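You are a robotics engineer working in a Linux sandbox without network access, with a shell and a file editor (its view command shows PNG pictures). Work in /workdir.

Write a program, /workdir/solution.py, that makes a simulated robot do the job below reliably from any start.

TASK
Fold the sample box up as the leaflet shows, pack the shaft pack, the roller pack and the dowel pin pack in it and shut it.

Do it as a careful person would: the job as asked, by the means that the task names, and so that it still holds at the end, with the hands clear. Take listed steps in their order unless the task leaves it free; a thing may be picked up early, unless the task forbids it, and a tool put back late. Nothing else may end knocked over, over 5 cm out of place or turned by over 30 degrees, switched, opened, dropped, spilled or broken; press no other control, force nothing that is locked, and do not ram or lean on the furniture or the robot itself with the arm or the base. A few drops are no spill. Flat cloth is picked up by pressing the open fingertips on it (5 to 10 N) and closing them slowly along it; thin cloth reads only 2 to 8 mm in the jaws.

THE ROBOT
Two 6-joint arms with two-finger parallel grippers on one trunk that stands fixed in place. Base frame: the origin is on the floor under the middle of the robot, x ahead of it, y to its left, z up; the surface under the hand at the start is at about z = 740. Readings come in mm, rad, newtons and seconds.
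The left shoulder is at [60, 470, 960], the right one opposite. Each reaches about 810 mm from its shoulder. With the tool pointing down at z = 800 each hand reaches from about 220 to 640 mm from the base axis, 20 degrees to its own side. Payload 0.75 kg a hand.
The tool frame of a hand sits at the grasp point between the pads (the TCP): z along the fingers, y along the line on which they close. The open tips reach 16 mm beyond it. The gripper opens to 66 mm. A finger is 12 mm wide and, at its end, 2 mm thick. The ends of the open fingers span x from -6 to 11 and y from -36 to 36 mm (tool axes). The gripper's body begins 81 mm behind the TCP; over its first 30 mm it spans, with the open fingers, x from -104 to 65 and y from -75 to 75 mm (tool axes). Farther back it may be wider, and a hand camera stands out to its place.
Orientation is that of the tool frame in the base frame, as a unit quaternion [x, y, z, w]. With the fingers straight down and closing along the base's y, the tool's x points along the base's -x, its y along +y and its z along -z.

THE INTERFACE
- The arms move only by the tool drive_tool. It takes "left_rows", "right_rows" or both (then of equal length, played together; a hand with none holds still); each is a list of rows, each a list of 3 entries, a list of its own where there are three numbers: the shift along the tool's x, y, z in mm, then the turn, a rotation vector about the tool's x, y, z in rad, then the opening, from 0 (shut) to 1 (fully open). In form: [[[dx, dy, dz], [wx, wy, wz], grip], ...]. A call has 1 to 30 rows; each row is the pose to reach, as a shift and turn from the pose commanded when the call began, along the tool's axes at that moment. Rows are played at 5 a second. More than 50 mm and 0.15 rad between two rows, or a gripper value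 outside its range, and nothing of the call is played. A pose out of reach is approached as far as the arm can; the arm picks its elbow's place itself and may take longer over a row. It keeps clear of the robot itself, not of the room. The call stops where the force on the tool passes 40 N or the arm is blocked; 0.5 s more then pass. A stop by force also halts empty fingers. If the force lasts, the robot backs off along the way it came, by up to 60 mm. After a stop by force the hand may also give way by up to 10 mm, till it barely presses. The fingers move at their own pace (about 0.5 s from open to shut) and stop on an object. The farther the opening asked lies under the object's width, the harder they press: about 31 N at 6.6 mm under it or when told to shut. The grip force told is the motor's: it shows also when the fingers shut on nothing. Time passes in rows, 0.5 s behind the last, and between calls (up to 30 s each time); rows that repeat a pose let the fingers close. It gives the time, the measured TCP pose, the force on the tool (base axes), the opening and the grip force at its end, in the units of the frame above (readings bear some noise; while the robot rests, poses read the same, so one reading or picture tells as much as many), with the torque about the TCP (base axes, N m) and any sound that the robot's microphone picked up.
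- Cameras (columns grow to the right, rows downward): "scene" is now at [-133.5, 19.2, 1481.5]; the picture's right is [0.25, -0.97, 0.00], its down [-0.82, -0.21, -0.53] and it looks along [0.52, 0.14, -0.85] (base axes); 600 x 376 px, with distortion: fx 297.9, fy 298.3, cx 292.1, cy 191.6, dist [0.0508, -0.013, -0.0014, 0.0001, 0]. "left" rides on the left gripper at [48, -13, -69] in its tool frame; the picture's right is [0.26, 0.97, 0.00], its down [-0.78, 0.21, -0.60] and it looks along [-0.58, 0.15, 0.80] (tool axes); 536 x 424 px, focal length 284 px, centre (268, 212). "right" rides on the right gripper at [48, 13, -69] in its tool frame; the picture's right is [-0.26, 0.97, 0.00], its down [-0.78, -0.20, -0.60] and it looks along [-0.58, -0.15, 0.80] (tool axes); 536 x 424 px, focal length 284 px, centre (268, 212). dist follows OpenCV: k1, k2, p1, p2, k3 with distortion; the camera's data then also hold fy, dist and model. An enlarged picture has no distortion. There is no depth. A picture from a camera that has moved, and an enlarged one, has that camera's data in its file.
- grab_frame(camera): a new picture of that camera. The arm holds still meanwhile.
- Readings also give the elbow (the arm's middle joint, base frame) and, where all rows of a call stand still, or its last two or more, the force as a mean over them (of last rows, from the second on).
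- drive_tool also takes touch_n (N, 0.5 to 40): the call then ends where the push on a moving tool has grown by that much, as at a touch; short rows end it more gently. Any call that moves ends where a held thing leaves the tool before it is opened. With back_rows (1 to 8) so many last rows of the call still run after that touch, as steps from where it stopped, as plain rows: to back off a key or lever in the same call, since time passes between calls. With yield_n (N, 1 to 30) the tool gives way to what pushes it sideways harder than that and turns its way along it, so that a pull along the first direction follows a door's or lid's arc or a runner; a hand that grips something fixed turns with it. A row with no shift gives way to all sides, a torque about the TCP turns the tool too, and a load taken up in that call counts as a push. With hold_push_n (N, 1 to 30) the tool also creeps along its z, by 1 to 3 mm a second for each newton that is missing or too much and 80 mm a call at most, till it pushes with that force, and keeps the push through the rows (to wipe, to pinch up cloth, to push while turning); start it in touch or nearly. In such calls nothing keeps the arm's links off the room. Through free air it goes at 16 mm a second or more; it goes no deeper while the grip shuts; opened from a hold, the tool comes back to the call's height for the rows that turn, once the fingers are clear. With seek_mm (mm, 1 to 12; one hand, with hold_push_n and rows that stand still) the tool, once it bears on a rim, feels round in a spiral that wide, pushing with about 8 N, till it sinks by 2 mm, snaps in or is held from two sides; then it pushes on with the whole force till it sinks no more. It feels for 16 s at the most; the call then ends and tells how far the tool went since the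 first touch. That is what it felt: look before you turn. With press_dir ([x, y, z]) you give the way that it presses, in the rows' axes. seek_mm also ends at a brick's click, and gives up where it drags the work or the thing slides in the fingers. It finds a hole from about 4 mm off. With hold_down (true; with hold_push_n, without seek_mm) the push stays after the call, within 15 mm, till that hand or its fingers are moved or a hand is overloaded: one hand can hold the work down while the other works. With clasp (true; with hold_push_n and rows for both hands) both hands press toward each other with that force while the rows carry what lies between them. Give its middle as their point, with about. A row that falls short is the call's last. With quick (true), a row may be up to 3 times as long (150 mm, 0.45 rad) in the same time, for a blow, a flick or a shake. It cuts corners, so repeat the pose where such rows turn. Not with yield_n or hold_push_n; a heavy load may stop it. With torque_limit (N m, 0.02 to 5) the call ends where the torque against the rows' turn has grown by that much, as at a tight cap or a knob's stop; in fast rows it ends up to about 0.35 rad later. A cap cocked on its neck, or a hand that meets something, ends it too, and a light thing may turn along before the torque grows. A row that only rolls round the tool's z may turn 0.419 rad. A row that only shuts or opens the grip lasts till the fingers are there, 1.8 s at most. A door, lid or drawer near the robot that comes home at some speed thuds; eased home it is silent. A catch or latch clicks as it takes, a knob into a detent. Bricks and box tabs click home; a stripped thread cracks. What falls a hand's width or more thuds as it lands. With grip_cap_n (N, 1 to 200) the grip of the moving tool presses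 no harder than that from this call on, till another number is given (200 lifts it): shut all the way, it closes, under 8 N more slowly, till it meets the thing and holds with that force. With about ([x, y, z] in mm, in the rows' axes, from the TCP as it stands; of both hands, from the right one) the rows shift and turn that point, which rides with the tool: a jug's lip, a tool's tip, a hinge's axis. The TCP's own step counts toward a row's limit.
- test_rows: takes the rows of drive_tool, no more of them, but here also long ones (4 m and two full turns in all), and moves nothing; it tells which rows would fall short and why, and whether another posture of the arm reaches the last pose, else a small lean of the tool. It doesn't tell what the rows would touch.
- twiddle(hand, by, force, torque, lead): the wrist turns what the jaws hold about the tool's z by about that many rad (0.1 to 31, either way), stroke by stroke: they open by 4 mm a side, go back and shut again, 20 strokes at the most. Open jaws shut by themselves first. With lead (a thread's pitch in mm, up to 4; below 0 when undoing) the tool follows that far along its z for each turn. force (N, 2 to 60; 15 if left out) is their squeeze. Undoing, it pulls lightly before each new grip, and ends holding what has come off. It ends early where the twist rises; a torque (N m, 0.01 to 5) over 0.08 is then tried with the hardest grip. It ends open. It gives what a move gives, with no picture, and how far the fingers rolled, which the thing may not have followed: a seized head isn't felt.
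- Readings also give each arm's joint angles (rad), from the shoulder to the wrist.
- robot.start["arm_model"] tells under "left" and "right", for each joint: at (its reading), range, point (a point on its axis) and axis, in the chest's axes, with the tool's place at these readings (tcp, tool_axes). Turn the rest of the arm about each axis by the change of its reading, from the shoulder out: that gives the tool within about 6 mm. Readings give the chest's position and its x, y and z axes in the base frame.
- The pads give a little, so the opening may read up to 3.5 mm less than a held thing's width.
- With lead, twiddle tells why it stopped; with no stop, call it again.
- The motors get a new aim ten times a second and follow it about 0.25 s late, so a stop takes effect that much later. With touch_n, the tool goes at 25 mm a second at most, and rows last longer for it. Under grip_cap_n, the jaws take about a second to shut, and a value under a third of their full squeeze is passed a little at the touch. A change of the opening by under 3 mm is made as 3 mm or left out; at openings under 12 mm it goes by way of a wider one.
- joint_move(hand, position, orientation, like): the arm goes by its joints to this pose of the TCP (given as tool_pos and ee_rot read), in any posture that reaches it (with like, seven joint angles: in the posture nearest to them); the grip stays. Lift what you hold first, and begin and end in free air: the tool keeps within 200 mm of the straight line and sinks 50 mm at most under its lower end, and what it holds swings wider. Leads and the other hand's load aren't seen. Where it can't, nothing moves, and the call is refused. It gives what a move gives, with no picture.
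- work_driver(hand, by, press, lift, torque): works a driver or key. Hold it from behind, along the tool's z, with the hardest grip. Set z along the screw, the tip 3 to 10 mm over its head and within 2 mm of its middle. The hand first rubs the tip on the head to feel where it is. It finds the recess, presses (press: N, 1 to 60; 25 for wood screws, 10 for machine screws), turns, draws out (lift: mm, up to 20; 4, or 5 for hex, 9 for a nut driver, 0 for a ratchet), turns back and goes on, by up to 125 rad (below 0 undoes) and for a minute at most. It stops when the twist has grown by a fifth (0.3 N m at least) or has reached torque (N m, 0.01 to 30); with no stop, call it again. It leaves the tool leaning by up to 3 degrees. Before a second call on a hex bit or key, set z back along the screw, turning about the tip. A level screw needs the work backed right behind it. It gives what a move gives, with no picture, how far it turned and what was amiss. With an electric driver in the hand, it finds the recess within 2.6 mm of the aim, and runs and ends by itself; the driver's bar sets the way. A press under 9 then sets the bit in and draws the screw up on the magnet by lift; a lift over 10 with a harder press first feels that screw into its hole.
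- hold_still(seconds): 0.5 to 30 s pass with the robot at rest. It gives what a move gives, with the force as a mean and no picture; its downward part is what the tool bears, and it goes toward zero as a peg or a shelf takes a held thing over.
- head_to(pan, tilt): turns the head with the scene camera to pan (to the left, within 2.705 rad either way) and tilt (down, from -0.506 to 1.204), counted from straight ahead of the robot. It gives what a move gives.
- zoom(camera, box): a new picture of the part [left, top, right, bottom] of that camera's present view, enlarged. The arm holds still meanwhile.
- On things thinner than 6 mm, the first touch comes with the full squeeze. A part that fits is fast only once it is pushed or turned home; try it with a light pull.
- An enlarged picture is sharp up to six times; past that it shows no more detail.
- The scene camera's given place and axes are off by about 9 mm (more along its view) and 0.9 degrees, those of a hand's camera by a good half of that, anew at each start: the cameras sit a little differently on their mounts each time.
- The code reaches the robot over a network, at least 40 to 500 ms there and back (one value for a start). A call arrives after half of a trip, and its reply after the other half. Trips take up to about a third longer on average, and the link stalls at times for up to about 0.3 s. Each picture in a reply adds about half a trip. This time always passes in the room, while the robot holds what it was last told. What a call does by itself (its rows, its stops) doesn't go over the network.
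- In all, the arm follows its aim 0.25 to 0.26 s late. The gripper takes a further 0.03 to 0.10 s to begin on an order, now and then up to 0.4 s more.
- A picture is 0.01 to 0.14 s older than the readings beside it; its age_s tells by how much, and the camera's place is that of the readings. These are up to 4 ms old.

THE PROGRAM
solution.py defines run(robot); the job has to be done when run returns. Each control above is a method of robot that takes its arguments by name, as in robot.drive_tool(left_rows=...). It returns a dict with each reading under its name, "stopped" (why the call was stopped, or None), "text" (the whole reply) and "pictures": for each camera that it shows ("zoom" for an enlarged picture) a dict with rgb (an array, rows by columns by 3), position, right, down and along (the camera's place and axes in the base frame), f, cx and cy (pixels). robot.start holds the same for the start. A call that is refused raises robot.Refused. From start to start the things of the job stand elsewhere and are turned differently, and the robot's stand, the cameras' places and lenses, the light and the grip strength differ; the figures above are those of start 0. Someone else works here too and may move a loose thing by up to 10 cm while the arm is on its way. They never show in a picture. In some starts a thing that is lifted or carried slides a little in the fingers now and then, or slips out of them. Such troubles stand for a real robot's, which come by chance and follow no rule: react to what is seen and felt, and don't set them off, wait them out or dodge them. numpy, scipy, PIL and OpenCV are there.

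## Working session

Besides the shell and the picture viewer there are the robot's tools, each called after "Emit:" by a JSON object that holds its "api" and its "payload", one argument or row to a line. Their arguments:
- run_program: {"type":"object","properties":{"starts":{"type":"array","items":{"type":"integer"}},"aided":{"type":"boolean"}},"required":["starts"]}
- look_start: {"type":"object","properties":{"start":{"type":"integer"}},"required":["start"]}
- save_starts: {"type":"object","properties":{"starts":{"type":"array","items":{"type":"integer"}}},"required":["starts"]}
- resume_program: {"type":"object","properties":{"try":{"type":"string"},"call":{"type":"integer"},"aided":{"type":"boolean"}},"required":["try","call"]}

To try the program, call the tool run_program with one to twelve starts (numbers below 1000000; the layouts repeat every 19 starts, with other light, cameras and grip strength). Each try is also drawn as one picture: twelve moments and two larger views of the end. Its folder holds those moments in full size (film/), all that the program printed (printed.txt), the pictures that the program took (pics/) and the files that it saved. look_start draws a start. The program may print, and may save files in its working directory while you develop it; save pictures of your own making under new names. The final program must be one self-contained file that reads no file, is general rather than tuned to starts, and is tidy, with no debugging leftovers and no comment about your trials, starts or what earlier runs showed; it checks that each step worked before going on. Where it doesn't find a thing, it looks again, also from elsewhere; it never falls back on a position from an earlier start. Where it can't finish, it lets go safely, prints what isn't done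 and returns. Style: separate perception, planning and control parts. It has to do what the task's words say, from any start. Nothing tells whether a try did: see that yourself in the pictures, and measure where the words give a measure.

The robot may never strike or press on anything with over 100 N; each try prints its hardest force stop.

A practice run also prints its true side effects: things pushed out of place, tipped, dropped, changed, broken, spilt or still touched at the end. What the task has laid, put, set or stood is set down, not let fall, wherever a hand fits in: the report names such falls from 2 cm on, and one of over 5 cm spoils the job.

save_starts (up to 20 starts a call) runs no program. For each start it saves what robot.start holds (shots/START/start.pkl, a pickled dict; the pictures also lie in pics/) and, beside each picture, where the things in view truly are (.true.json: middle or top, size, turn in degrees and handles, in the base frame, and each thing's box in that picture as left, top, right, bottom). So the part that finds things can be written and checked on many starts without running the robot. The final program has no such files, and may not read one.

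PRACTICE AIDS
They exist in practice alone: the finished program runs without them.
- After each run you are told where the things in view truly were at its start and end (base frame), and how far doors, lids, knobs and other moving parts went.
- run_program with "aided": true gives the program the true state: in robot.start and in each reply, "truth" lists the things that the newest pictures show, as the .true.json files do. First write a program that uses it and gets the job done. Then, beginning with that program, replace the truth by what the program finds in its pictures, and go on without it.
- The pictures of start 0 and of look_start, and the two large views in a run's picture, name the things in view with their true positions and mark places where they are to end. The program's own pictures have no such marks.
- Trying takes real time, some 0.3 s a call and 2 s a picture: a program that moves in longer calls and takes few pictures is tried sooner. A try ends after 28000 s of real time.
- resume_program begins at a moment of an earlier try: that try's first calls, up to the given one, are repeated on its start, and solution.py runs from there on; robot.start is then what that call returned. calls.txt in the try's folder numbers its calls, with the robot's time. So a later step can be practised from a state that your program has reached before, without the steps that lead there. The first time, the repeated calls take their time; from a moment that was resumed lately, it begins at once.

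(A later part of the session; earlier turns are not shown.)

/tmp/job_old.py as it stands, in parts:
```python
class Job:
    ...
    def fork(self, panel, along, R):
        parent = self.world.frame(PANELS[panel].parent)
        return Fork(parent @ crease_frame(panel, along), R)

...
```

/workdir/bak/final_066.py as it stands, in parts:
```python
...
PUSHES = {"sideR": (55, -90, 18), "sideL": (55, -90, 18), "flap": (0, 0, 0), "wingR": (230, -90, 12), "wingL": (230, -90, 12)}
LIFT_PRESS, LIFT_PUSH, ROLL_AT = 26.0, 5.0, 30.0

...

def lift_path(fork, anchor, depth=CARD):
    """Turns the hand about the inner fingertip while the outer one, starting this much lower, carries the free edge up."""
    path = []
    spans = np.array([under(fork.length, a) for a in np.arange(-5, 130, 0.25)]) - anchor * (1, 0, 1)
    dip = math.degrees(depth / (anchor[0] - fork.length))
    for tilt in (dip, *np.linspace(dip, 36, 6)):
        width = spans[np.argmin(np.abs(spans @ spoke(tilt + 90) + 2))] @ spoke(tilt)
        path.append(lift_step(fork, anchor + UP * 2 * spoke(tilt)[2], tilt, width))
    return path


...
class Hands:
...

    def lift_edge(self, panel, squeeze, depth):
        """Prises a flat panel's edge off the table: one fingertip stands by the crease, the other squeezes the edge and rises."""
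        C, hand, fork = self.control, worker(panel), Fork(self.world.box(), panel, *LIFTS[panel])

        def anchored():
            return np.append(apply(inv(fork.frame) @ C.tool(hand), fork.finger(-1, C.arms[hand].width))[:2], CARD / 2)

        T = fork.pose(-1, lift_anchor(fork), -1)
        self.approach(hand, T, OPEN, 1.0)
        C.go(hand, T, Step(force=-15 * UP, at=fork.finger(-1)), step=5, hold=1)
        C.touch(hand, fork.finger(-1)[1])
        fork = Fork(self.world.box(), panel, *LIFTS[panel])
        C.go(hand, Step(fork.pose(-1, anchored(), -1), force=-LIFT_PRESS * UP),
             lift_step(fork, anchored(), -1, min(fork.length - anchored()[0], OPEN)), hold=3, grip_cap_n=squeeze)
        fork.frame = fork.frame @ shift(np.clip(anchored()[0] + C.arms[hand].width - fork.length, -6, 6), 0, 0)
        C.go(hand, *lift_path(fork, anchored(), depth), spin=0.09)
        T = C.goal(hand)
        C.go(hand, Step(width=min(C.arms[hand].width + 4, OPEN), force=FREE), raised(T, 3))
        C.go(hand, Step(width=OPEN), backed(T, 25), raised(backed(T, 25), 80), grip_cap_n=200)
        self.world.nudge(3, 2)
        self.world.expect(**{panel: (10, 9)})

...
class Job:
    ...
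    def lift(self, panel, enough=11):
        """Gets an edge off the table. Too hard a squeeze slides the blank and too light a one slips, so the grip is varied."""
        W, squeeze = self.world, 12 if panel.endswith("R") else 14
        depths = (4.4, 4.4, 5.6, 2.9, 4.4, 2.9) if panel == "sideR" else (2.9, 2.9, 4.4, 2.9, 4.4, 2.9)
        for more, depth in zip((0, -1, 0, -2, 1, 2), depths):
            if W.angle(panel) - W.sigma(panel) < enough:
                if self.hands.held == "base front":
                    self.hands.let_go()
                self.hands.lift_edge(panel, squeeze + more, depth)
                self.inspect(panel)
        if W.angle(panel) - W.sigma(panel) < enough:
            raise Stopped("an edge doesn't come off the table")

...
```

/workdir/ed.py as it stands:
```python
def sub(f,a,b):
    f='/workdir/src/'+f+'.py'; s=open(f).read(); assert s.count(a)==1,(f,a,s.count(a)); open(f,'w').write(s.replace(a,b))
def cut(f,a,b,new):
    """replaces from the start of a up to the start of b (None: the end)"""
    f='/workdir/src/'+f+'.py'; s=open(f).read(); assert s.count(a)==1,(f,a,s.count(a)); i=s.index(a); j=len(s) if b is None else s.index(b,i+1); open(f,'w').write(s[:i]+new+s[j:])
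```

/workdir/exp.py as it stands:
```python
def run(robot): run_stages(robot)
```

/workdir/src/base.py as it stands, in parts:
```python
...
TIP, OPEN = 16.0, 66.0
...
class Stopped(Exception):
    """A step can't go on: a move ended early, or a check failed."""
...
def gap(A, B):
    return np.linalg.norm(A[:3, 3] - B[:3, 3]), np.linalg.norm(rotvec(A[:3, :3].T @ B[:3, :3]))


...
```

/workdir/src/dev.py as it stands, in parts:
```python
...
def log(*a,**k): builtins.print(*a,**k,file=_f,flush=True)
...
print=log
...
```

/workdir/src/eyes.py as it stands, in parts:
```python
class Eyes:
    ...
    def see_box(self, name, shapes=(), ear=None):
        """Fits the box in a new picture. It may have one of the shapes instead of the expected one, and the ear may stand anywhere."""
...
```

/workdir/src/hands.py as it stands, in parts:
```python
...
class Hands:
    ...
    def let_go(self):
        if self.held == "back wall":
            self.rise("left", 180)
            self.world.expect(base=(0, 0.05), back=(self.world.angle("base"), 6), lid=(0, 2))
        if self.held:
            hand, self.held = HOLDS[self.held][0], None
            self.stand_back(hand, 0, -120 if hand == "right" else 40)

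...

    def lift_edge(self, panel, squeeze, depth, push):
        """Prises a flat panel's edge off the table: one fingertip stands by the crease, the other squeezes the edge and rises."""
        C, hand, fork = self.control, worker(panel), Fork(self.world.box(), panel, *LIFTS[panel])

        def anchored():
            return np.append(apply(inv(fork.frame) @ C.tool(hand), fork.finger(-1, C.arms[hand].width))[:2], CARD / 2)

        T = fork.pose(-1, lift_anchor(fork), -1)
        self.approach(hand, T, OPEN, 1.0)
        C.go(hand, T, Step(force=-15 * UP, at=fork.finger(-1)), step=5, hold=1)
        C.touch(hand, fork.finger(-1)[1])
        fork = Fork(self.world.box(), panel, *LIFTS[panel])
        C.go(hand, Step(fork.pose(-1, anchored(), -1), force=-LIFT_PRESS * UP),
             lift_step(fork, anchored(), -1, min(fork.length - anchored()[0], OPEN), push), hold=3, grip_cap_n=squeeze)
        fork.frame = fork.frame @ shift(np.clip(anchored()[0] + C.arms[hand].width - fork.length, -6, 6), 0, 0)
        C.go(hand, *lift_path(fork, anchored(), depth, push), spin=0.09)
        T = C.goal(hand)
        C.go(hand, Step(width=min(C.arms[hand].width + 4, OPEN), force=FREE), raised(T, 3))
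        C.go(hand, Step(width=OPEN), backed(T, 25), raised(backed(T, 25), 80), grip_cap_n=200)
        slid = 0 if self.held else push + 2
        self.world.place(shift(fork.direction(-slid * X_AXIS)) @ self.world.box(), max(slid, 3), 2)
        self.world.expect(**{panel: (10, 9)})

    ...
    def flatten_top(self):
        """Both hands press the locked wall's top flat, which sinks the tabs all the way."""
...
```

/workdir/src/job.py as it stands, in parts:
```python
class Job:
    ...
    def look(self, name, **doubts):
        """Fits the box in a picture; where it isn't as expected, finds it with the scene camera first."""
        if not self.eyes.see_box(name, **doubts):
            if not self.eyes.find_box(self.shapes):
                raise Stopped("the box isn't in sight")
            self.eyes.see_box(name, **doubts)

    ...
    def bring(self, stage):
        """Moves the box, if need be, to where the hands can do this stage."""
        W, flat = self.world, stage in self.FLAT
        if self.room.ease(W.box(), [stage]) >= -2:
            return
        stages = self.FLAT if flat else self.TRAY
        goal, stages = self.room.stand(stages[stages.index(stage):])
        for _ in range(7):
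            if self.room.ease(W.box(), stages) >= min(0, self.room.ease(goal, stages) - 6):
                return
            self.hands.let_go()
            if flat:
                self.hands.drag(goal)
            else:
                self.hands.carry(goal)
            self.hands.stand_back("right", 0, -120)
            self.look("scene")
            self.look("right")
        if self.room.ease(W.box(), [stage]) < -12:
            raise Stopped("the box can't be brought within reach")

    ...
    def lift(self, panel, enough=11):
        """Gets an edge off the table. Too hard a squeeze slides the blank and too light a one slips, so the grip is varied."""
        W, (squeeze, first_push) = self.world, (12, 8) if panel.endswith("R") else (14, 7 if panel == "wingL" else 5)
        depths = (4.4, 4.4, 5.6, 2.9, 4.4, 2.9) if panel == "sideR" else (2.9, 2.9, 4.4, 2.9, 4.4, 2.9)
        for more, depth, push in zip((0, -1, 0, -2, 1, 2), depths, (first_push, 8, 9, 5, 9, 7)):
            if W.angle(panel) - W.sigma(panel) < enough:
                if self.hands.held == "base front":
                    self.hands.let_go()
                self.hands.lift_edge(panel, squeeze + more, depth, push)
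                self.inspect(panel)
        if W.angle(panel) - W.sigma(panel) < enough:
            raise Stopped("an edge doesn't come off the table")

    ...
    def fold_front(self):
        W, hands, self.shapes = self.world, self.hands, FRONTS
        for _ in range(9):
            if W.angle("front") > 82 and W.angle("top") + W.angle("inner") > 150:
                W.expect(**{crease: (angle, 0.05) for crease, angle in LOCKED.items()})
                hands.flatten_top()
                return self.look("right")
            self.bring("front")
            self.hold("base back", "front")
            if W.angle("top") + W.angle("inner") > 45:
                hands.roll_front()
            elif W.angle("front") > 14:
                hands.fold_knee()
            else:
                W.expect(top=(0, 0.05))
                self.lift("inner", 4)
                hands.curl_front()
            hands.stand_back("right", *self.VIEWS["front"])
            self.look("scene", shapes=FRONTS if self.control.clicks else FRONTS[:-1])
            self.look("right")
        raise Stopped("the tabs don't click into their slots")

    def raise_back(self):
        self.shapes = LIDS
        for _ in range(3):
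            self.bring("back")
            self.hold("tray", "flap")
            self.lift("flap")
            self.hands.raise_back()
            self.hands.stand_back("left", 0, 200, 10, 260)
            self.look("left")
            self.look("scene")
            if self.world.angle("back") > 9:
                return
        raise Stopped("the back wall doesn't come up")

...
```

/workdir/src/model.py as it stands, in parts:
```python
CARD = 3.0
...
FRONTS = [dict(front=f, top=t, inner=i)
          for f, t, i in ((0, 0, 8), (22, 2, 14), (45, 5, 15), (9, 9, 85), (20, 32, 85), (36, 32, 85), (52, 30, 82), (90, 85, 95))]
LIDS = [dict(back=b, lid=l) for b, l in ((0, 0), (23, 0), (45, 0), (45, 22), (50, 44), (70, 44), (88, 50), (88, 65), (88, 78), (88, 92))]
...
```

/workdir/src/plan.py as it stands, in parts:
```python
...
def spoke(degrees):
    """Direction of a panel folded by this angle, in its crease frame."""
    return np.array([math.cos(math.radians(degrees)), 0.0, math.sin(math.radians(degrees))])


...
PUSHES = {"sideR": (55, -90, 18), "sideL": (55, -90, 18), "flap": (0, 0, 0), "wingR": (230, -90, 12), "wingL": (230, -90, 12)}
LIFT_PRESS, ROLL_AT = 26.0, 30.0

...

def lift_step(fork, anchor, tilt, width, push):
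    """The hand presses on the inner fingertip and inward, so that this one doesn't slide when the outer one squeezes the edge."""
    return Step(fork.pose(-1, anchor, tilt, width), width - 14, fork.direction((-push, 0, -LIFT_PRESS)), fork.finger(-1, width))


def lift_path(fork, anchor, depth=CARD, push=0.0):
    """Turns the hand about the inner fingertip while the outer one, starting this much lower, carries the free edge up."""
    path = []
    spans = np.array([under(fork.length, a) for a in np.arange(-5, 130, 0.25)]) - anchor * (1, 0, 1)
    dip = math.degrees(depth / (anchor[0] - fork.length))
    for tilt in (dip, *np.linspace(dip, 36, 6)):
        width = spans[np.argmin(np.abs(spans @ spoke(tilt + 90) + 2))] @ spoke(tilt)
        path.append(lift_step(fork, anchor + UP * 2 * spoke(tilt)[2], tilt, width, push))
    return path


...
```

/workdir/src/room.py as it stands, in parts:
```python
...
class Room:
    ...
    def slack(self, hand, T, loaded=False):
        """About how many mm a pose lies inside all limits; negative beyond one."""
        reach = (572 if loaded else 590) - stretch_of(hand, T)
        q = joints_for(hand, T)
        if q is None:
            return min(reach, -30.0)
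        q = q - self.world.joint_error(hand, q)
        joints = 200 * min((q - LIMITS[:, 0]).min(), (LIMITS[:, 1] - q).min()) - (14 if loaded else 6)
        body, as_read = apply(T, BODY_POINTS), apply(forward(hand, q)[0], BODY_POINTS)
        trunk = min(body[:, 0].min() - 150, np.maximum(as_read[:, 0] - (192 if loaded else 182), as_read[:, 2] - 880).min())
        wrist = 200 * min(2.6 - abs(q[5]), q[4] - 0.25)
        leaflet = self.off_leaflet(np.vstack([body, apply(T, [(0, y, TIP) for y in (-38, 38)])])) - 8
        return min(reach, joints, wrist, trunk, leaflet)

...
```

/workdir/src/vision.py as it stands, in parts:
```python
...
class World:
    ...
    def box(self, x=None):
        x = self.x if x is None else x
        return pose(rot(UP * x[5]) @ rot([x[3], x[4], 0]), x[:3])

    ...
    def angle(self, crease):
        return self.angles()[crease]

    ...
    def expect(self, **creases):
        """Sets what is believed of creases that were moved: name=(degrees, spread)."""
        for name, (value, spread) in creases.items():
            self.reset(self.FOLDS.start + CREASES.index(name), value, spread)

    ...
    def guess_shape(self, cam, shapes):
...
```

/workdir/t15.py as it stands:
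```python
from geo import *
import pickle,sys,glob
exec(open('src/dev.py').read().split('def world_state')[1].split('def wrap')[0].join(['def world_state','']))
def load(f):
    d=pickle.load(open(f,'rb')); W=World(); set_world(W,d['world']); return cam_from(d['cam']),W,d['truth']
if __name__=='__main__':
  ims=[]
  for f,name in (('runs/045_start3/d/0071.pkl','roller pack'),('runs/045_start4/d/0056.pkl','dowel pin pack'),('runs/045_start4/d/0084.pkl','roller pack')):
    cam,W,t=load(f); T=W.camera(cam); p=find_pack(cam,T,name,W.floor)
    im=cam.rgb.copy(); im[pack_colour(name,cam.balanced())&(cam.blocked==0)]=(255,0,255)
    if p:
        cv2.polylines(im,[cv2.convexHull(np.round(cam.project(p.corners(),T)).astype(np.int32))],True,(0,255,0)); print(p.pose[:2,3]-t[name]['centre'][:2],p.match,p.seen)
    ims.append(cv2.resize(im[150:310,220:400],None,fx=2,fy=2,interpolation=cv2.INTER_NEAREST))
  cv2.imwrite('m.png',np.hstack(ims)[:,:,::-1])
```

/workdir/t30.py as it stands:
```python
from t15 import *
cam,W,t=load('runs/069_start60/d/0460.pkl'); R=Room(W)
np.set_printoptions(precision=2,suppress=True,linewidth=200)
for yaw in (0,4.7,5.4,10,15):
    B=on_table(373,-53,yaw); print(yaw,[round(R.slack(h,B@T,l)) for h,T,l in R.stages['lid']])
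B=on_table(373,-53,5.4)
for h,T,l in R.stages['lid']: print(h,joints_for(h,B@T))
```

```bash
cd /workdir && grep -n "stand \[\|^> carry\|bring:.*right" runs/069_start43/log.txt | cut -c1-110 | tail -12; sed -n '/def guess_shape/,/^    def /p' src/vision.py; grep -n "^FRONTS\|^LOCKED\|^LIDS" -A2 src/*.py | cut -c1-220; sed -n '/def see_box/,/def see_room/p' src/eyes.py
```

```text
276:  #281 t=421 bring:2152 right s=0.84 n=136 z=2 [395.5   0.2   5.2] err=[ 3.5 -3.8 -0.8] sideR=84 earBR=79/
312:  stand [390.5  -2.2   5.5] ['front'] 3
367:  stand [394.1  -0.1  11.1] ['back', 'wingR'] 16
368:> carry [ 394.1   -0.1  740.  -168.9    0. ] #376 t=568
378:  #388 t=584 bring:2152 right s=0.89 n=130 z=2 [396.8   1.4  10.6] err=[ 3.8 -3.6 -0.4] front=90 top=85 in
430:  stand [ 445.3 -107.8   10. ] ['wingL', 'flap', 'packs', 'lid'] 16
434:> carry [ 445.3 -107.8  740.  -170.     0. ] #450 t=689
441:  #459 t=703 bring:2152 right s=0.89 n=143 z=4 [ 444.9 -108.5   10.6] err=[ 2.9 -3.5 -0.4] front=90 top=85
442:> carry [ 445.3 -107.8  740.  -170.     0. ] #459 t=703
449:  #468 t=716 bring:2152 right s=0.88 n=140 z=2 [ 444.9 -109.3   10.6] err=[ 1.9 -3.3 -0.4] front=90 top=85
450:> carry [ 445.3 -107.8  740.  -170.     0. ] #468 t=716
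457:  #477 t=729 bring:2152 right s=0.87 n=139 z=3 [ 446.8 -108.9   10. ] err=[ 2.8 -3.9  0. ] front=90 top=85
    def guess_shape(self, cam, shapes):
        """Takes the set of crease angles whose outline covers the card's colour best, unless the expected one does about as well."""
        T, angles = inv(self.box()) @ self.camera(cam), self.angles()
        card = card_colour(cam.smooth) * (cam.blocked == 0)

        def cover(shape):
            return card[silhouette(cam, T, fold({**angles, **shape})) > 0].sum()

        best = max(shapes, key=cover)
        if cover(best) < cover({}) + 0.02 * abs(cover({})):
            best = {crease: angles[crease] for crease in best}
        self.expect(**{crease: (angle, max(self.sigma(crease), 7)) for crease, angle in best.items()})

    def see_box(self, cam):
src/model.py:53:LOCKED = dict(front=89.6, top=85, inner=95, sideL=88.8, sideR=88.8, earFL=89.6, earFR=89.6)
src/model.py-54-# Shapes in which the front and the lid may come to rest; the last ones are locked and shut.
src/model.py:55:FRONTS = [dict(front=f, top=t, inner=i)
src/model.py-56-          for f, t, i in ((0, 0, 8), (22, 2, 14), (45, 5, 15), (9, 9, 85), (20, 32, 85), (36, 32, 85), (52, 30, 82), (90, 85, 95))]
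src/model.py:57:LIDS = [dict(back=b, lid=l) for b, l in ((0, 0), (23, 0), (45, 0), (45, 22), (50, 44), (70, 44), (88, 50), (88, 65), (88, 78), (88, 92))]
src/model.py-58-SLOTS = [((s * 34.8, v), (s * 71.5, v), (0, n)) for s in (1, -1) for v, n in ((-72.5, -1), (-77.0, 1))] + \
src/model.py-59-        [((s * u, -73.7), (s * u, -75.8), (s * n, 0)) for s in (1, -1) for u, n in ((34.8, 1), (71.5, -1))]
    def see_box(self, name, shapes=(), ear=None):
        """Fits the box in a new picture. It may have one of the shapes instead of the expected one, and the ear may stand anywhere."""
        W, cam = self.world, self.box_picture(name)
        before = W.x.copy(), W.P.copy()
        if shapes:
            W.guess_shape(cam, shapes)
        if ear:
            W.guess_ear(cam, ear)
        if W.see_box(cam):
            return True
        W.x, W.P = before
        return False

    def find_box(self, shapes, anywhere=False):
        """Looks for the box with the scene camera, round its last place or all over the table."""
        W, known, view = self.world, self.world.box(), self.overview()
        radius, spread = (1000, 180) if anywhere else (200, 40)
        yaws = yaw_of(known) + np.arange(-spread, spread, 2.5)
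        finds = [view.find_box({**W.angles(), **shape}, known[:2, 3], radius, yaws) for shape in ({}, *shapes)]
        for T in (max(finds, key=lambda find: find[1])[0], known):
            W.place(T, 14, 3)
            if self.see_box("scene", shapes):
                return True
        return False

    def see_room(self):
```

```bash
cd /workdir && grep "sideR\|wingR" /tmp/l.txt | cut -c5-150
```

```text
39 sideR 12 [117.4 34. 2.5] w60.8 g10.1 -> d[-7. -1. -2.6] f[-3.8 -1.6 -26.3] w49.7 g11.0 = 13 
39 wingR 12 [107.8 229.9 3.5] w55.4 g9.8 -> d[-7.5 -1. -5.4] f[-5.6 -0.6 -23.1] w34.3 g0.1 = None 
39 wingR 11 [107.5 228.8 3.7] w55.9 g10.6 -> d[-7.5 -0.9 -5.] f[-1.9 -3.2 -27.3] w35.6 g0.2 = None 
39 wingR 12 [106.7 229.9 3.6] w57.2 g10.4 -> d[-6.2 -0.6 -3.9] f[-4. -2.5 -27.9] w40.5 g0.1 = None 
39 wingR 10 [106.9 229.2 3.5] w57.8 g8.2 -> d[-1.2 0.3 0.2] f[-9.1 2.7 -22.7] w52.7 g8.3 = 22 
43 sideR 12 [116.9 35.9 2.5] w63.4 g10.5 -> d[-5.8 -2.1 -1.5] f[-7.7 1.2 -23.6] w52.8 g9.5 = 16 
43 wingR 12 [106. 230.7 2.1] w59.4 g9.7 -> d[-0.5 -0.9 0.2] f[-11.3 2.8 -20.4] w54.0 g9.5 = 20 
47 sideR 12 [114.6 33.9 2.7] w60.0 g10.2 -> d[-6.2 -1.7 -1.3] f[-6.5 -0.1 -25.8] w52.8 g8.7 = 15 
47 wingR 12 [106.2 229.2 3.5] w57.8 g9.8 -> d[-7.3 -0.5 -4.3] f[-3.4 -2.2 -25.2] w40.0 g0.1 = -1 
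47 wingR 11 [107.2 229.1 3.5] w57.8 g9.2 -> d[-6.5 -0.4 -4.8] f[-2.2 -3.1 -25.8] w38.8 g0.0 = 5 
47 wingR 12 [107.6 229. 3.7] w56.8 g9.5 -> d[-0.5 1.3 -0.7] f[-14.1 3.2 -22.1] w50.0 g10.0 = 24 
50 sideR 12 [119.2 35.7 13.8] w66.0 g0.1 -> d[-0.9 -0.2 -1.9] f[-2.7 1.3 -10.6] w66.0 g0.1 = None STOP
50 sideR 12 [115.2 33.5 2.1] w58.9 g11.8 -> d[-5.3 -1.9 -1.8] f[-6.3 -0.1 -24.2] w49.9 g11.7 = 11 
50 sideR 11 [115.8 35.4 2.1] w60.7 g10.2 -> d[-5.2 -1.8 -1.9] f[-3.1 -1.8 -28.5] w50.8 g8.6 = 21 
50 wingR 12 [107.3 227.8 3.6] w58.2 g10.4 -> d[-0.5 -0.1 0.5] f[-9.2 1.1 -26.] w52.4 g12.1 = 22 
55 sideR 12 [118.2 35.4 2.5] w61.2 g12.6 -> d[-7.4 -0.9 -2.8] f[-5.3 -0.5 -23.8] w50.2 g10.4 = 12 
55 sideR 11 [116.5 34.6 2.6] w58.5 g10.2 -> d[-6.8 -0.8 -2.5] f[-7.4 1.2 -21.5] w48.3 g9.6 = 22 
55 wingR 12 [107.1 229. 3.6] w57.8 g10.5 -> d[-8. -0.4 -5.7] f[-3.7 -1.9 -25.] w35.7 g0.2 = -2 
55 wingR 11 [107.3 227.9 3.5] w57.0 g10.7 -> d[-8.8 -0.4 -6.1] f[-5.1 -0.9 -23.1] w34.6 g0.0 = 16 
56 sideR 12 [119.6 35.7 11.8] w65.9 g0.0 -> d[-2.1 1.3 -3.3] f[-1.6 1.8 -9.6] w65.9 g0.1 = None STOP
56 sideR 12 [120.3 35.5 11.] w65.9 g0.0 -> d[-0. 1. -0.6] f[-0.3 0.1 -14.6] w65.9 g0.1 = None STOP
56 sideR 12 [115.6 34.4 2.7] w58.7 g11.2 -> d[-8.8 -1.1 -2.2] f[-4.8 -1.5 -24.3] w50.0 g10.4 = 12 
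56 sideR 11 [116.2 36.2 2.4] w59.8 g11.3 -> d[-11.4 -1.8 -2.8] f[-4.7 -1. -23.6] w47.5 g5.8 = 23 
56 wingR 12 [106.5 228.7 3.6] w58.3 g9.8 -> d[-1.3 0.1 -0.2] f[-10.3 1.6 -23.8] w52.9 g10.8 = 21 
60 sideR 12 [117.6 36.1 2.3] w63.8 g12.0 -> d[-5.9 -0.2 -3.4] f[-1.2 -2.1 -25.6] w50.9 g7.5 = 12 
60 wingR 12 [107.3 230.5 3.7] w56.6 g11.1 -> d[-9.1 -0.6 -5.5] f[5.9 -7.1 -29.9] w35.5 g0.0 = 15 
62 sideR 12 [117.5 37.1 2.6] w63.9 g11.9 -> d[-10. -3. -4.8] f[-3.9 -0.4 -22.5] w43.6 g0.1 = -2 
62 sideR 11 [116.9 35.9 2.9] w62.3 g9.1 -> d[-12.3 -3.4 -5.] f[0.9 -3.2 -26.] w41.5 g0.1 = 9 
62 sideR 12 [116.8 36.4 2.9] w61.4 g10.8 -> d[-8.3 -3.3 -1.9] f[-7.8 1.4 -20.] w49.4 g10.3 = 19 
62 wingR 12 [106.5 231.4 2.3] w58.1 g11.1 -> d[-7.5 -1.7 -3.8] f[-5.8 -0.4 -22.6] w40.1 g0.1 = 0 
62 wingR 11 [106.3 229.4 2.3] w58.6 g9.0 -> d[-9.6 -2.2 -4.6] f[1.6 -5.2 -28.9] w37.3 g0.0 = 0 
62 wingR 12 [105.8 230.2 2.5] w59.3 g12.1 -> d[-0.5 -0.6 0.7] f[-12.3 2.4 -22.3] w53.4 g11.0 = 22 
```

```bash
cd /workdir && for s in 50 56; do grep -A12 "> lift_edge sideR" runs/069_start$s/log.txt | grep -B2 -A2 "EXTRA" | cut -c1-170 | head -12; done; for r in runs/069* runs/063*; do echo -n "$r: "; grep -A12 "> lift_edge sideR" $r/log.txt | grep -o "F=[0-9]* g=[0-9.]*" | awk '{split($1,a,"="); if (a[2]>22) printf "%s ", $1}'; echo; done
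```

```text
   .114 lift_edge:1767 l tip=[119.2  35.7  13.8] d=[-0.8  0.7 -0.6] f=[ 0.4 -0.4  1.5] w=66.0 F=12 g=0.1
   .115 lift_edge:1768 l tip=[119.1  34.8   0.5] d=[-0.9 -0.2 -1.9] f=[ -2.7   1.3 -10.6] w=66.0 F=21 g=0.1
   EXTRA 116 ['stopped in row 8 (left hand): the force on the tool passed its limit at 40 N (the readings are from after the stop); the commanded pose is now the measured
   EXTRA 117 ['stopped in row 6 (left hand): the force on the tool passed its limit at 43 N (the readings are from after the stop); the commanded pose is now the measured
   .117 lift_edge:1771 l tip=[116.2  35.    2.3] d=[0. 0. 0.] f=[ 1.1 -0.4  8.2] w=59.6 F=1 g=0.2
   .117 lift_edge:1771 l tip=[116.2  35.    2.3] d=[0. 0. 0.] f=[ 1.1 -0.4  8.2] w=59.6 F=1 g=0.2
   .174 lift_edge:1767 l tip=[119.6  35.7  11.8] d=[-0.4  0.7 -2.6] f=[ 1.  -1.  -0.2] w=65.9 F=14 g=0.0
   .175 lift_edge:1768 l tip=[117.9  36.3  -0.8] d=[-2.1  1.3 -3.3] f=[-1.6  1.8 -9.6] w=65.9 F=22 g=0.1
   EXTRA 176 ['stopped in row 7 (left hand): the force on the tool passed its limit at 40 N (the readings are from after the stop); the commanded pose is now the measured
   EXTRA 177 ['stopped in row 6 (left hand): the force on the tool passed its limit at 40 N (the readings are from after the stop); the commanded pose is now the measured
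   .177 lift_edge:1771 l tip=[116.2  36.6   2.1] d=[0. 0. 0.] f=[-1.6  1.8 11.5] w=60.5 F=1 g=0.6
   .177 lift_edge:1771 l tip=[116.2  36.6   2.1] d=[0. 0. 0.] f=[-1.6  1.8 11.5] w=60.5 F=1 g=0.6
--
   .192 lift_edge:1767 l tip=[120.3  35.5  11. ] d=[ 0.3  0.5 -3.4] f=[ 0.9 -0.6 -0.6] w=65.9 F=14 g=0.0
   .193 lift_edge:1768 l tip=[120.   36.    1.8] d=[-0.   1.  -0.6] f=[ -0.3   0.1 -14.6] w=65.9 F=22 g=0.1
   EXTRA 194 ['stopped in row 7 (left hand): the force on the tool passed its limit at 40 N (the readings are from after the stop); the commanded pose is now the measured
   EXTRA 195 ['stopped in row 7 (left hand): the force on the tool passed its limit at 41 N (the readings are from after the stop); the commanded pose is now the measured
   .195 lift_edge:1771 l tip=[116.5  35.6   2.4] d=[0. 0. 0.] f=[ 1.4 -1.2 10.6] w=55.1 F=4 g=0.1
runs/069_start39: F=25 F=36 F=23 
runs/069_start43: F=37 F=27 
runs/069_start47: F=33 F=25 
runs/069_start50: F=32 F=23 F=23 F=38 
runs/069_start55: F=37 F=28 F=36 F=29 
runs/069_start56: F=33 F=23 F=25 F=36 F=24 
runs/069_start60: F=37 F=23 
runs/069_start62: F=35 F=26 F=33 F=27 F=34 F=30 
runs/063_start28: F=23 F=32 F=23 F=28 
runs/063_start32: F=33 
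runs/063_start39: F=23 F=23 F=25 F=23 
runs/063_start43: F=36 F=23 
runs/063_start46: F=23 F=24 
runs/063_start54: F=31 
runs/063_start55: F=35 F=23 F=31 F=23 F=35 F=28 F=34 F=28 
runs/063_start56: F=32 F=34 F=23 F=25 
```

```bash
cd /workdir && cat > t31.py <<'EOF'
from t15 import *
import re,collections
S=collections.defaultdict(list)
for r in sorted(glob.glob('runs/069*')+glob.glob('runs/065*')+glob.glob('runs/063*')):
    seen=set()
    for l in reversed(open(r+'/log.txt').readlines()):
        m=re.match(r'  #(\d+) t=\d+ (shut:\d+) (scene|right)',l)
        if m and m[2] not in seen:
            seen.add(m[2]); cam,W,t=load(f'{r}/d/{int(m[1]):04d}.pkl')
            if len(seen)==1: W.guess_shape(cam,LIDS)
            W.guess_shape(cam,FRONTS); ok=W.see_box(cam)
            S[len(seen),m[3]].append(f"{W.angle('front'):.0f}"+('' if ok else '?')+('*' if r.endswith('60') else ''))
for k,v in S.items(): print(k,*v)
EOF
python3 t31.py
```

```text
(1, 'scene') 90 92 91 91 91 90 91 91 91 91 90 91 84 90 90 90 90 89 9* 90
(2, 'scene') 91 90 91 91 91 91 91 90 90 91 90 91 89 89 90 90 90 90 40* 90
(3, 'right') 90 87 90 90 90 90 87 90 90 90 90 91 89 89 88 89 88 90 39* 89
```

```bash
cd /workdir && cat > e1.py <<'EOF'
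from ed import *
sub('room','wrist = 200 * min(2.6 - abs(q[5]), q[4] - 0.25)','wrist = 200 * min(2.17 - abs(q[3]), q[4] - 0.25, 2.6 - abs(q[5]))')
sub('plan','LIFT_PRESS, ROLL_AT = 26.0, 30.0','LIFT_PRESS, LIFT_PUSH, ROLL_AT = 26.0, 5.0, 30.0')
sub('plan','def lift_step(fork, anchor, tilt, width, push):','def lift_step(fork, anchor, tilt, width, push=LIFT_PUSH):')
sub('plan','def lift_path(fork, anchor, depth=CARD, push=0.0):','def lift_path(fork, anchor, depth=CARD):')
sub('plan','''    dip = math.degrees(depth / (anchor[0] - fork.length))
''','''    dip, push = math.degrees(depth / (anchor[0] - fork.length)), LIFT_PUSH + 1.5 * (depth - CARD)
''')
sub('plan','spoke(tilt)[2], tilt, width, push))','spoke(tilt)[2], tilt, width, push if tilt > dip else LIFT_PUSH))')
sub('hands','def lift_edge(self, panel, squeeze, depth, push):','def lift_edge(self, panel, squeeze, depth):')
sub('hands','anchored()[0], OPEN), push), hold=3','anchored()[0], OPEN)), hold=3')
sub('hands','lift_path(fork, anchored(), depth, push)','lift_path(fork, anchored(), depth)')
sub('hands','slid = 0 if self.held else push + 2','slid = 0 if self.held else 8')
sub('job','''        W, (squeeze, first_push) = self.world, (12, 8) if panel.endswith("R") else (14, 7 if panel == "wingL" else 5)
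''','''        W, squeeze = self.world, 12 if panel.endswith("R") else 14
''')
sub('job','for more, depth, push in zip((0, -1, 0, -2, 1, 2), depths, (first_push, 8, 9, 5, 9, 7)):','for more, depth in zip((0, -1, 0, -2, 1, 2), depths):')
sub('job','squeeze + more, depth, push)','squeeze + more, depth)')
sub('job','''                return
            self.hands.let_go()
            if flat:''','''                return
            if np.less(gap(W.box(), goal), (4, 0.025)).all():
                break
            self.hands.let_go()
            if flat:''')
sub('job','''                W.expect(**{crease: (angle, 0.05) for crease, angle in LOCKED.items()})
                hands.flatten_top()
                return self.look("right")
''','''                W.expect(**SURELY_LOCKED)
                hands.flatten_top()
                self.look("right")
                return self.check_front()
''')
sub('job','''    def raise_back(self):''','''    def check_front(self):
        self.look("scene", shapes=FRONTS)
        if self.world.angle("front") < 70:
            raise Stopped("the front wall has come open")
        self.world.expect(**SURELY_LOCKED)

    def raise_back(self):''')
sub('job','''> 175:
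                return
''','''> 175:
                return self.check_front()
''')
sub('model','''earFL=89.6, earFR=89.6)
''','''earFL=89.6, earFR=89.6)
SURELY_LOCKED = {crease: (angle, 0.05) for crease, angle in LOCKED.items()}
''')
EOF
PYTHONPATH=. python3 e1.py; ./mk exp.py; python3 t30.py | head -5; cat dr; grep -n "^CARD\|CARD =" src/*.py
```

```text
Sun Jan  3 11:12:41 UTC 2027
0 [120, 120, 79, 37, 71, 64, 86, 120, 59, 80]
4.7 [90, 96, 50, 6, 55, 47, 84, 123, 74, 89]
5.4 [85, 92, 45, -234, 53, 45, 84, 122, 76, 91]
10 [52, 64, 11, -231, 38, 28, 81, 117, 90, 100]
15 [17, 15, -200, -229, 24, 11, 79, 110, 93, 90]
#!/bin/bash
cd /workdir; echo "$@" | tr ' ' '\n' | OMP_NUM_THREADS=1 xargs -P2 -I{} sh -c 'python3 dry.py {} > /tmp/dry_{}.txt 2>&1'; for s in "$@"; do cat /tmp/dry_$s.txt; done
src/model.py:3:CARD = 3.0
```

```bash
cd /workdir && sed -i 's/min(2.17 - abs(q\[3\])/min(2.11 - abs(q[3])/' src/room.py && ./mk exp.py && cat dry.py | head -70; time ./dr 3 5 | cut -c1-200
```

```text
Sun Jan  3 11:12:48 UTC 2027
"""dry run of solution.py: ideal arms, reports joint margins and clearances per call. usage: dry.py start [v]"""
import sys,os,pickle,json,glob,time
import numpy as np
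from scipy.spatial import cKDTree
S=int(sys.argv[1]); V=len(sys.argv)>2
os.makedirs(f'/tmp/dry{S}',exist_ok=True); src=open('/workdir/solution.py').read(); os.chdir(f'/tmp/dry{S}')
G={};exec(compile(src,'solution.py','exec'),G);globals().update({k:v for k,v in G.items() if k not in('print','__name__')})
start=pickle.load(open(f'/workdir/shots/{S}/start.pkl','rb'))
TR={t['name']:t for t in json.load(open(f'/workdir/shots/{S}/pics/000_scene.true.json'))['things']}
ROOMS={0:(652,400,724,-4,-348),1:(672,454,624,44,-340),2:(604,512,568,100,-440),3:(652,392,536,-4,-432),4:(616,488,596,80,-288),5:(485,493,536,76,-384),6:(670,350,744,-56,-464),7:(746,270,764,-144,-492),8:(748,568,648,164,-316),9:(604,464,696,60,-372),10:(592,432,572,8,-552),11:(655,396,680,-20,-400),12:(700,400,700,-20,-448),13:(528,532,572,115,-372),14:(700,400,700,-20,-452),15:(700,400,700,-20,-436),16:(656,556,552,156,-356),17:(615,350,720,-56,-432),18:(524,436,648,42,-308)}
BODY=np.vstack([surface(b,8) for b in HAND_BODY])
def fingers(w): return np.vstack([surface(finger_corners(s,w)[4*k:4*k+8][[4,0,6,2,5,1,7,3]][[0,1,4,5,2,3,6,7]],6) for s in(1,-1) for k in range(3)])
_F={}
def fing(w):
    w=round(w)
    if w not in _F: _F[w]=fingers(w)
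    return _F[w]
def links(h,q):
    p=forward(h,q)[1];t=np.linspace(0,1,15)[:,None]
    return np.vstack([p[1]+(p[2]-p[1])*t,p[2]+(p[3]-p[2])*t])
def card_dist(W,pts):
    out={};fr=fold(W.angles())
    for n,p in PANELS.items():
        q=apply(inv(W.box()@fr[n]),pts);a=(q[:,:2]@p.normals.T-p.offsets).max(1);b=np.abs(q[:,2]-1.5)-1.5
        out[n]=np.where((a<0)&(b<0),np.maximum(a,b),np.hypot(np.maximum(a,0),np.maximum(b,0))).min()
    return out
def where():
    f=sys._getframe(2)
    while f.f_code.co_name in('go','settle','g','play','jump','travel','rise','check','approach'): f=f.f_back
    return f'{f.f_code.co_name}:{f.f_lineno}'
SEEN=set();CUR=[None]
def check(C,states,tag,extra={}):
    rep=dict(extra);W=C.world
    def low(k,v,lim):
        if v<lim: rep[k]=min(rep.get(k,1e9),round(v))
    for st in states:
        P={}
        for h in HANDS:
            a=C.arms[h];q,w=st.get(h,(a.q,a.width));T=forward(h,q)[0];P[h]=(apply(T,BODY),apply(T,fing(w)),links(h,q))
            if h in st:
                both=np.vstack(P[h][:2])
                low('margin',100*min((q-LIMITS[:,0]).min(),(LIMITS[:,1]-q).min(),q[2]-CRANK-0.15),2);low('pitch',np.degrees(abs(q[4])),8)
                low('table',P[h][0][:,2].min()-TABLE,10);low('trunk',np.maximum(both[:,0]-142,both[:,2]-920).min(),5);low('leaf',J.room.off_leaflet(both),8)
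                if W.x[1]!=0 and both[:,2].min()<TABLE+260:
                    for n,d in card_dist(W,P[h][0]).items(): low('body-'+n,d,6)
                    if 'jump' in tag:
                        for n,d in card_dist(W,P[h][1]).items(): low('fing-'+n,d,12)
                for n,p in W.packs.items():
                    if n!=CUR[0] or 'jump' in tag: low(n,p.distance(both).min(),3)
        A,B=[np.vstack(P[h][:2]) for h in HANDS]
        if np.linalg.norm(A.mean(0)-B.mean(0))<520: low('hands',cKDTree(A).query(B)[0].min(),15);low('arms',min(cKDTree(P['left'][2]).query(B)[0].min(),cKDTree(P['right'][2]).query(A)[0].min())-45,5)
    if where().startswith(('swing_lid','tuck_flap')): rep={k:v for k,v in rep.items() if not k.startswith('body')}
    if rep: print('  !',where(),tag,rep)
def body_gap(T):
    p=apply(T,BODY); p=p[p[:,2]<880]
    return p[:,0].min()-178 if len(p) else 99
class R:
    Refused=KeyError
    def __init__(s): s.start=start
    def __getattr__(s,n): return lambda **k: dict(start,stopped=None,pictures={})
CLK=[0]
def setarm(C,h,q,w):
    a=C.arms[h];a.q=q.copy();a.read=forward(h,q)[0];a.width=w
def play(C,paths,step=30.0,spin=0.11,hold=0,trimmed=False,**o):
    rows=C.rows(paths,step,spin,hold,trimmed);n=len(next(iter(rows.values())));CLK[0]+=n*0.2+0.9
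    def width(r): return max(r['step'].width,C.world.packs[CUR[0]].size[1]) if CUR[0] else r['step'].width
    check(C,[{h:(rows[h][i]['wanted'],width(rows[h][i])) for h in rows} for i in sorted({*range(0,n,2),n-1})],'go '+'+'.join(rows))
    for h in rows:
        m=min(min((q-LIMITS[:,0]).min(),(LIMITS[:,1]-q).min()) for q in [r['driven'] for r in rows[h]])
        b=min(body_gap(r['command']) for r in rows[h])
start 3
  unsurveyed {'left': 0, 'right': 1}
  move dow [228, -235, -16] -> [280, -284, 0] ([-32, 0, 0], 66, 0, np.True_)
  move rol [276, -150, -6] -> [379, -277, 0] ([0, 0, 0], 66, 0, np.True_)
  move sha [461, -165, -92] -> [526, -274, 0] ([0, 0, 0], 66, 0, np.True_)
  stand [399, 155, -13] ['sideR', 'sideL', 'back ears'] 12 2s
  stand [404, 64, -6] ['front ears'] 16 1s
  stand [411, 3, -7] ['front'] 8 0s
  stand [390, -71, -4] ['wingR', 'wingL', 'flap', 'packs', 'lid'] 16 2s
  ! tuck_flap:1982 jump right {'fing-flap': 11}
  sim s 1117
start 5
  unsurveyed {'left': 0, 'right': 1}
  move dow [251, -273, -162] -> [280, -284, 0] ([8, 0, 0], 66, 0, np.True_)
  move rol [259, -85, -133] -> [379, -277, 0] ([8, 0, 0], 66, 0, np.True_)
  move sha [411, -79, -54] -> [526, -274, 0] ([0, 0, 0], 66, 0, np.True_)
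  stand [320, 196, 9] ['sideR'] 16 1s
  stand [427, 53, 21] ['sideL'] 16 2s
  stand [392, -44, 5] ['back ears'] 5 2s
  ! drag:1743 go left+right {'body-earFR': 0}
  stand [389, -2, 6] ['front'] 3 0s
  ! wedge:1823 go right {'roller pack': 2}
  ! press:1708 go right {'body-front': 6, 'body-top': 5}
  stand [373, -8, 7] ['wingR'] 16 0s
  ! stand_back:1671 go right {'body-front': 6, 'body-top': 5}
  stand [410, -83, 2] ['wingL', 'flap', 'packs', 'lid'] 16 1s
  ! tuck_flap:1982 jump right {'fing-lid': 11, 'fing-flap': 10}
  sim s 1211
real	0m40.442s
user	1m12.874s
sys	0m0.150s
```

```bash
cd /workdir && ./final && cp solution.py bak/final_070.py
```

```text
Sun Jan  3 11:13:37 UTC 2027
used once: []
2398 lines, longest 140
```

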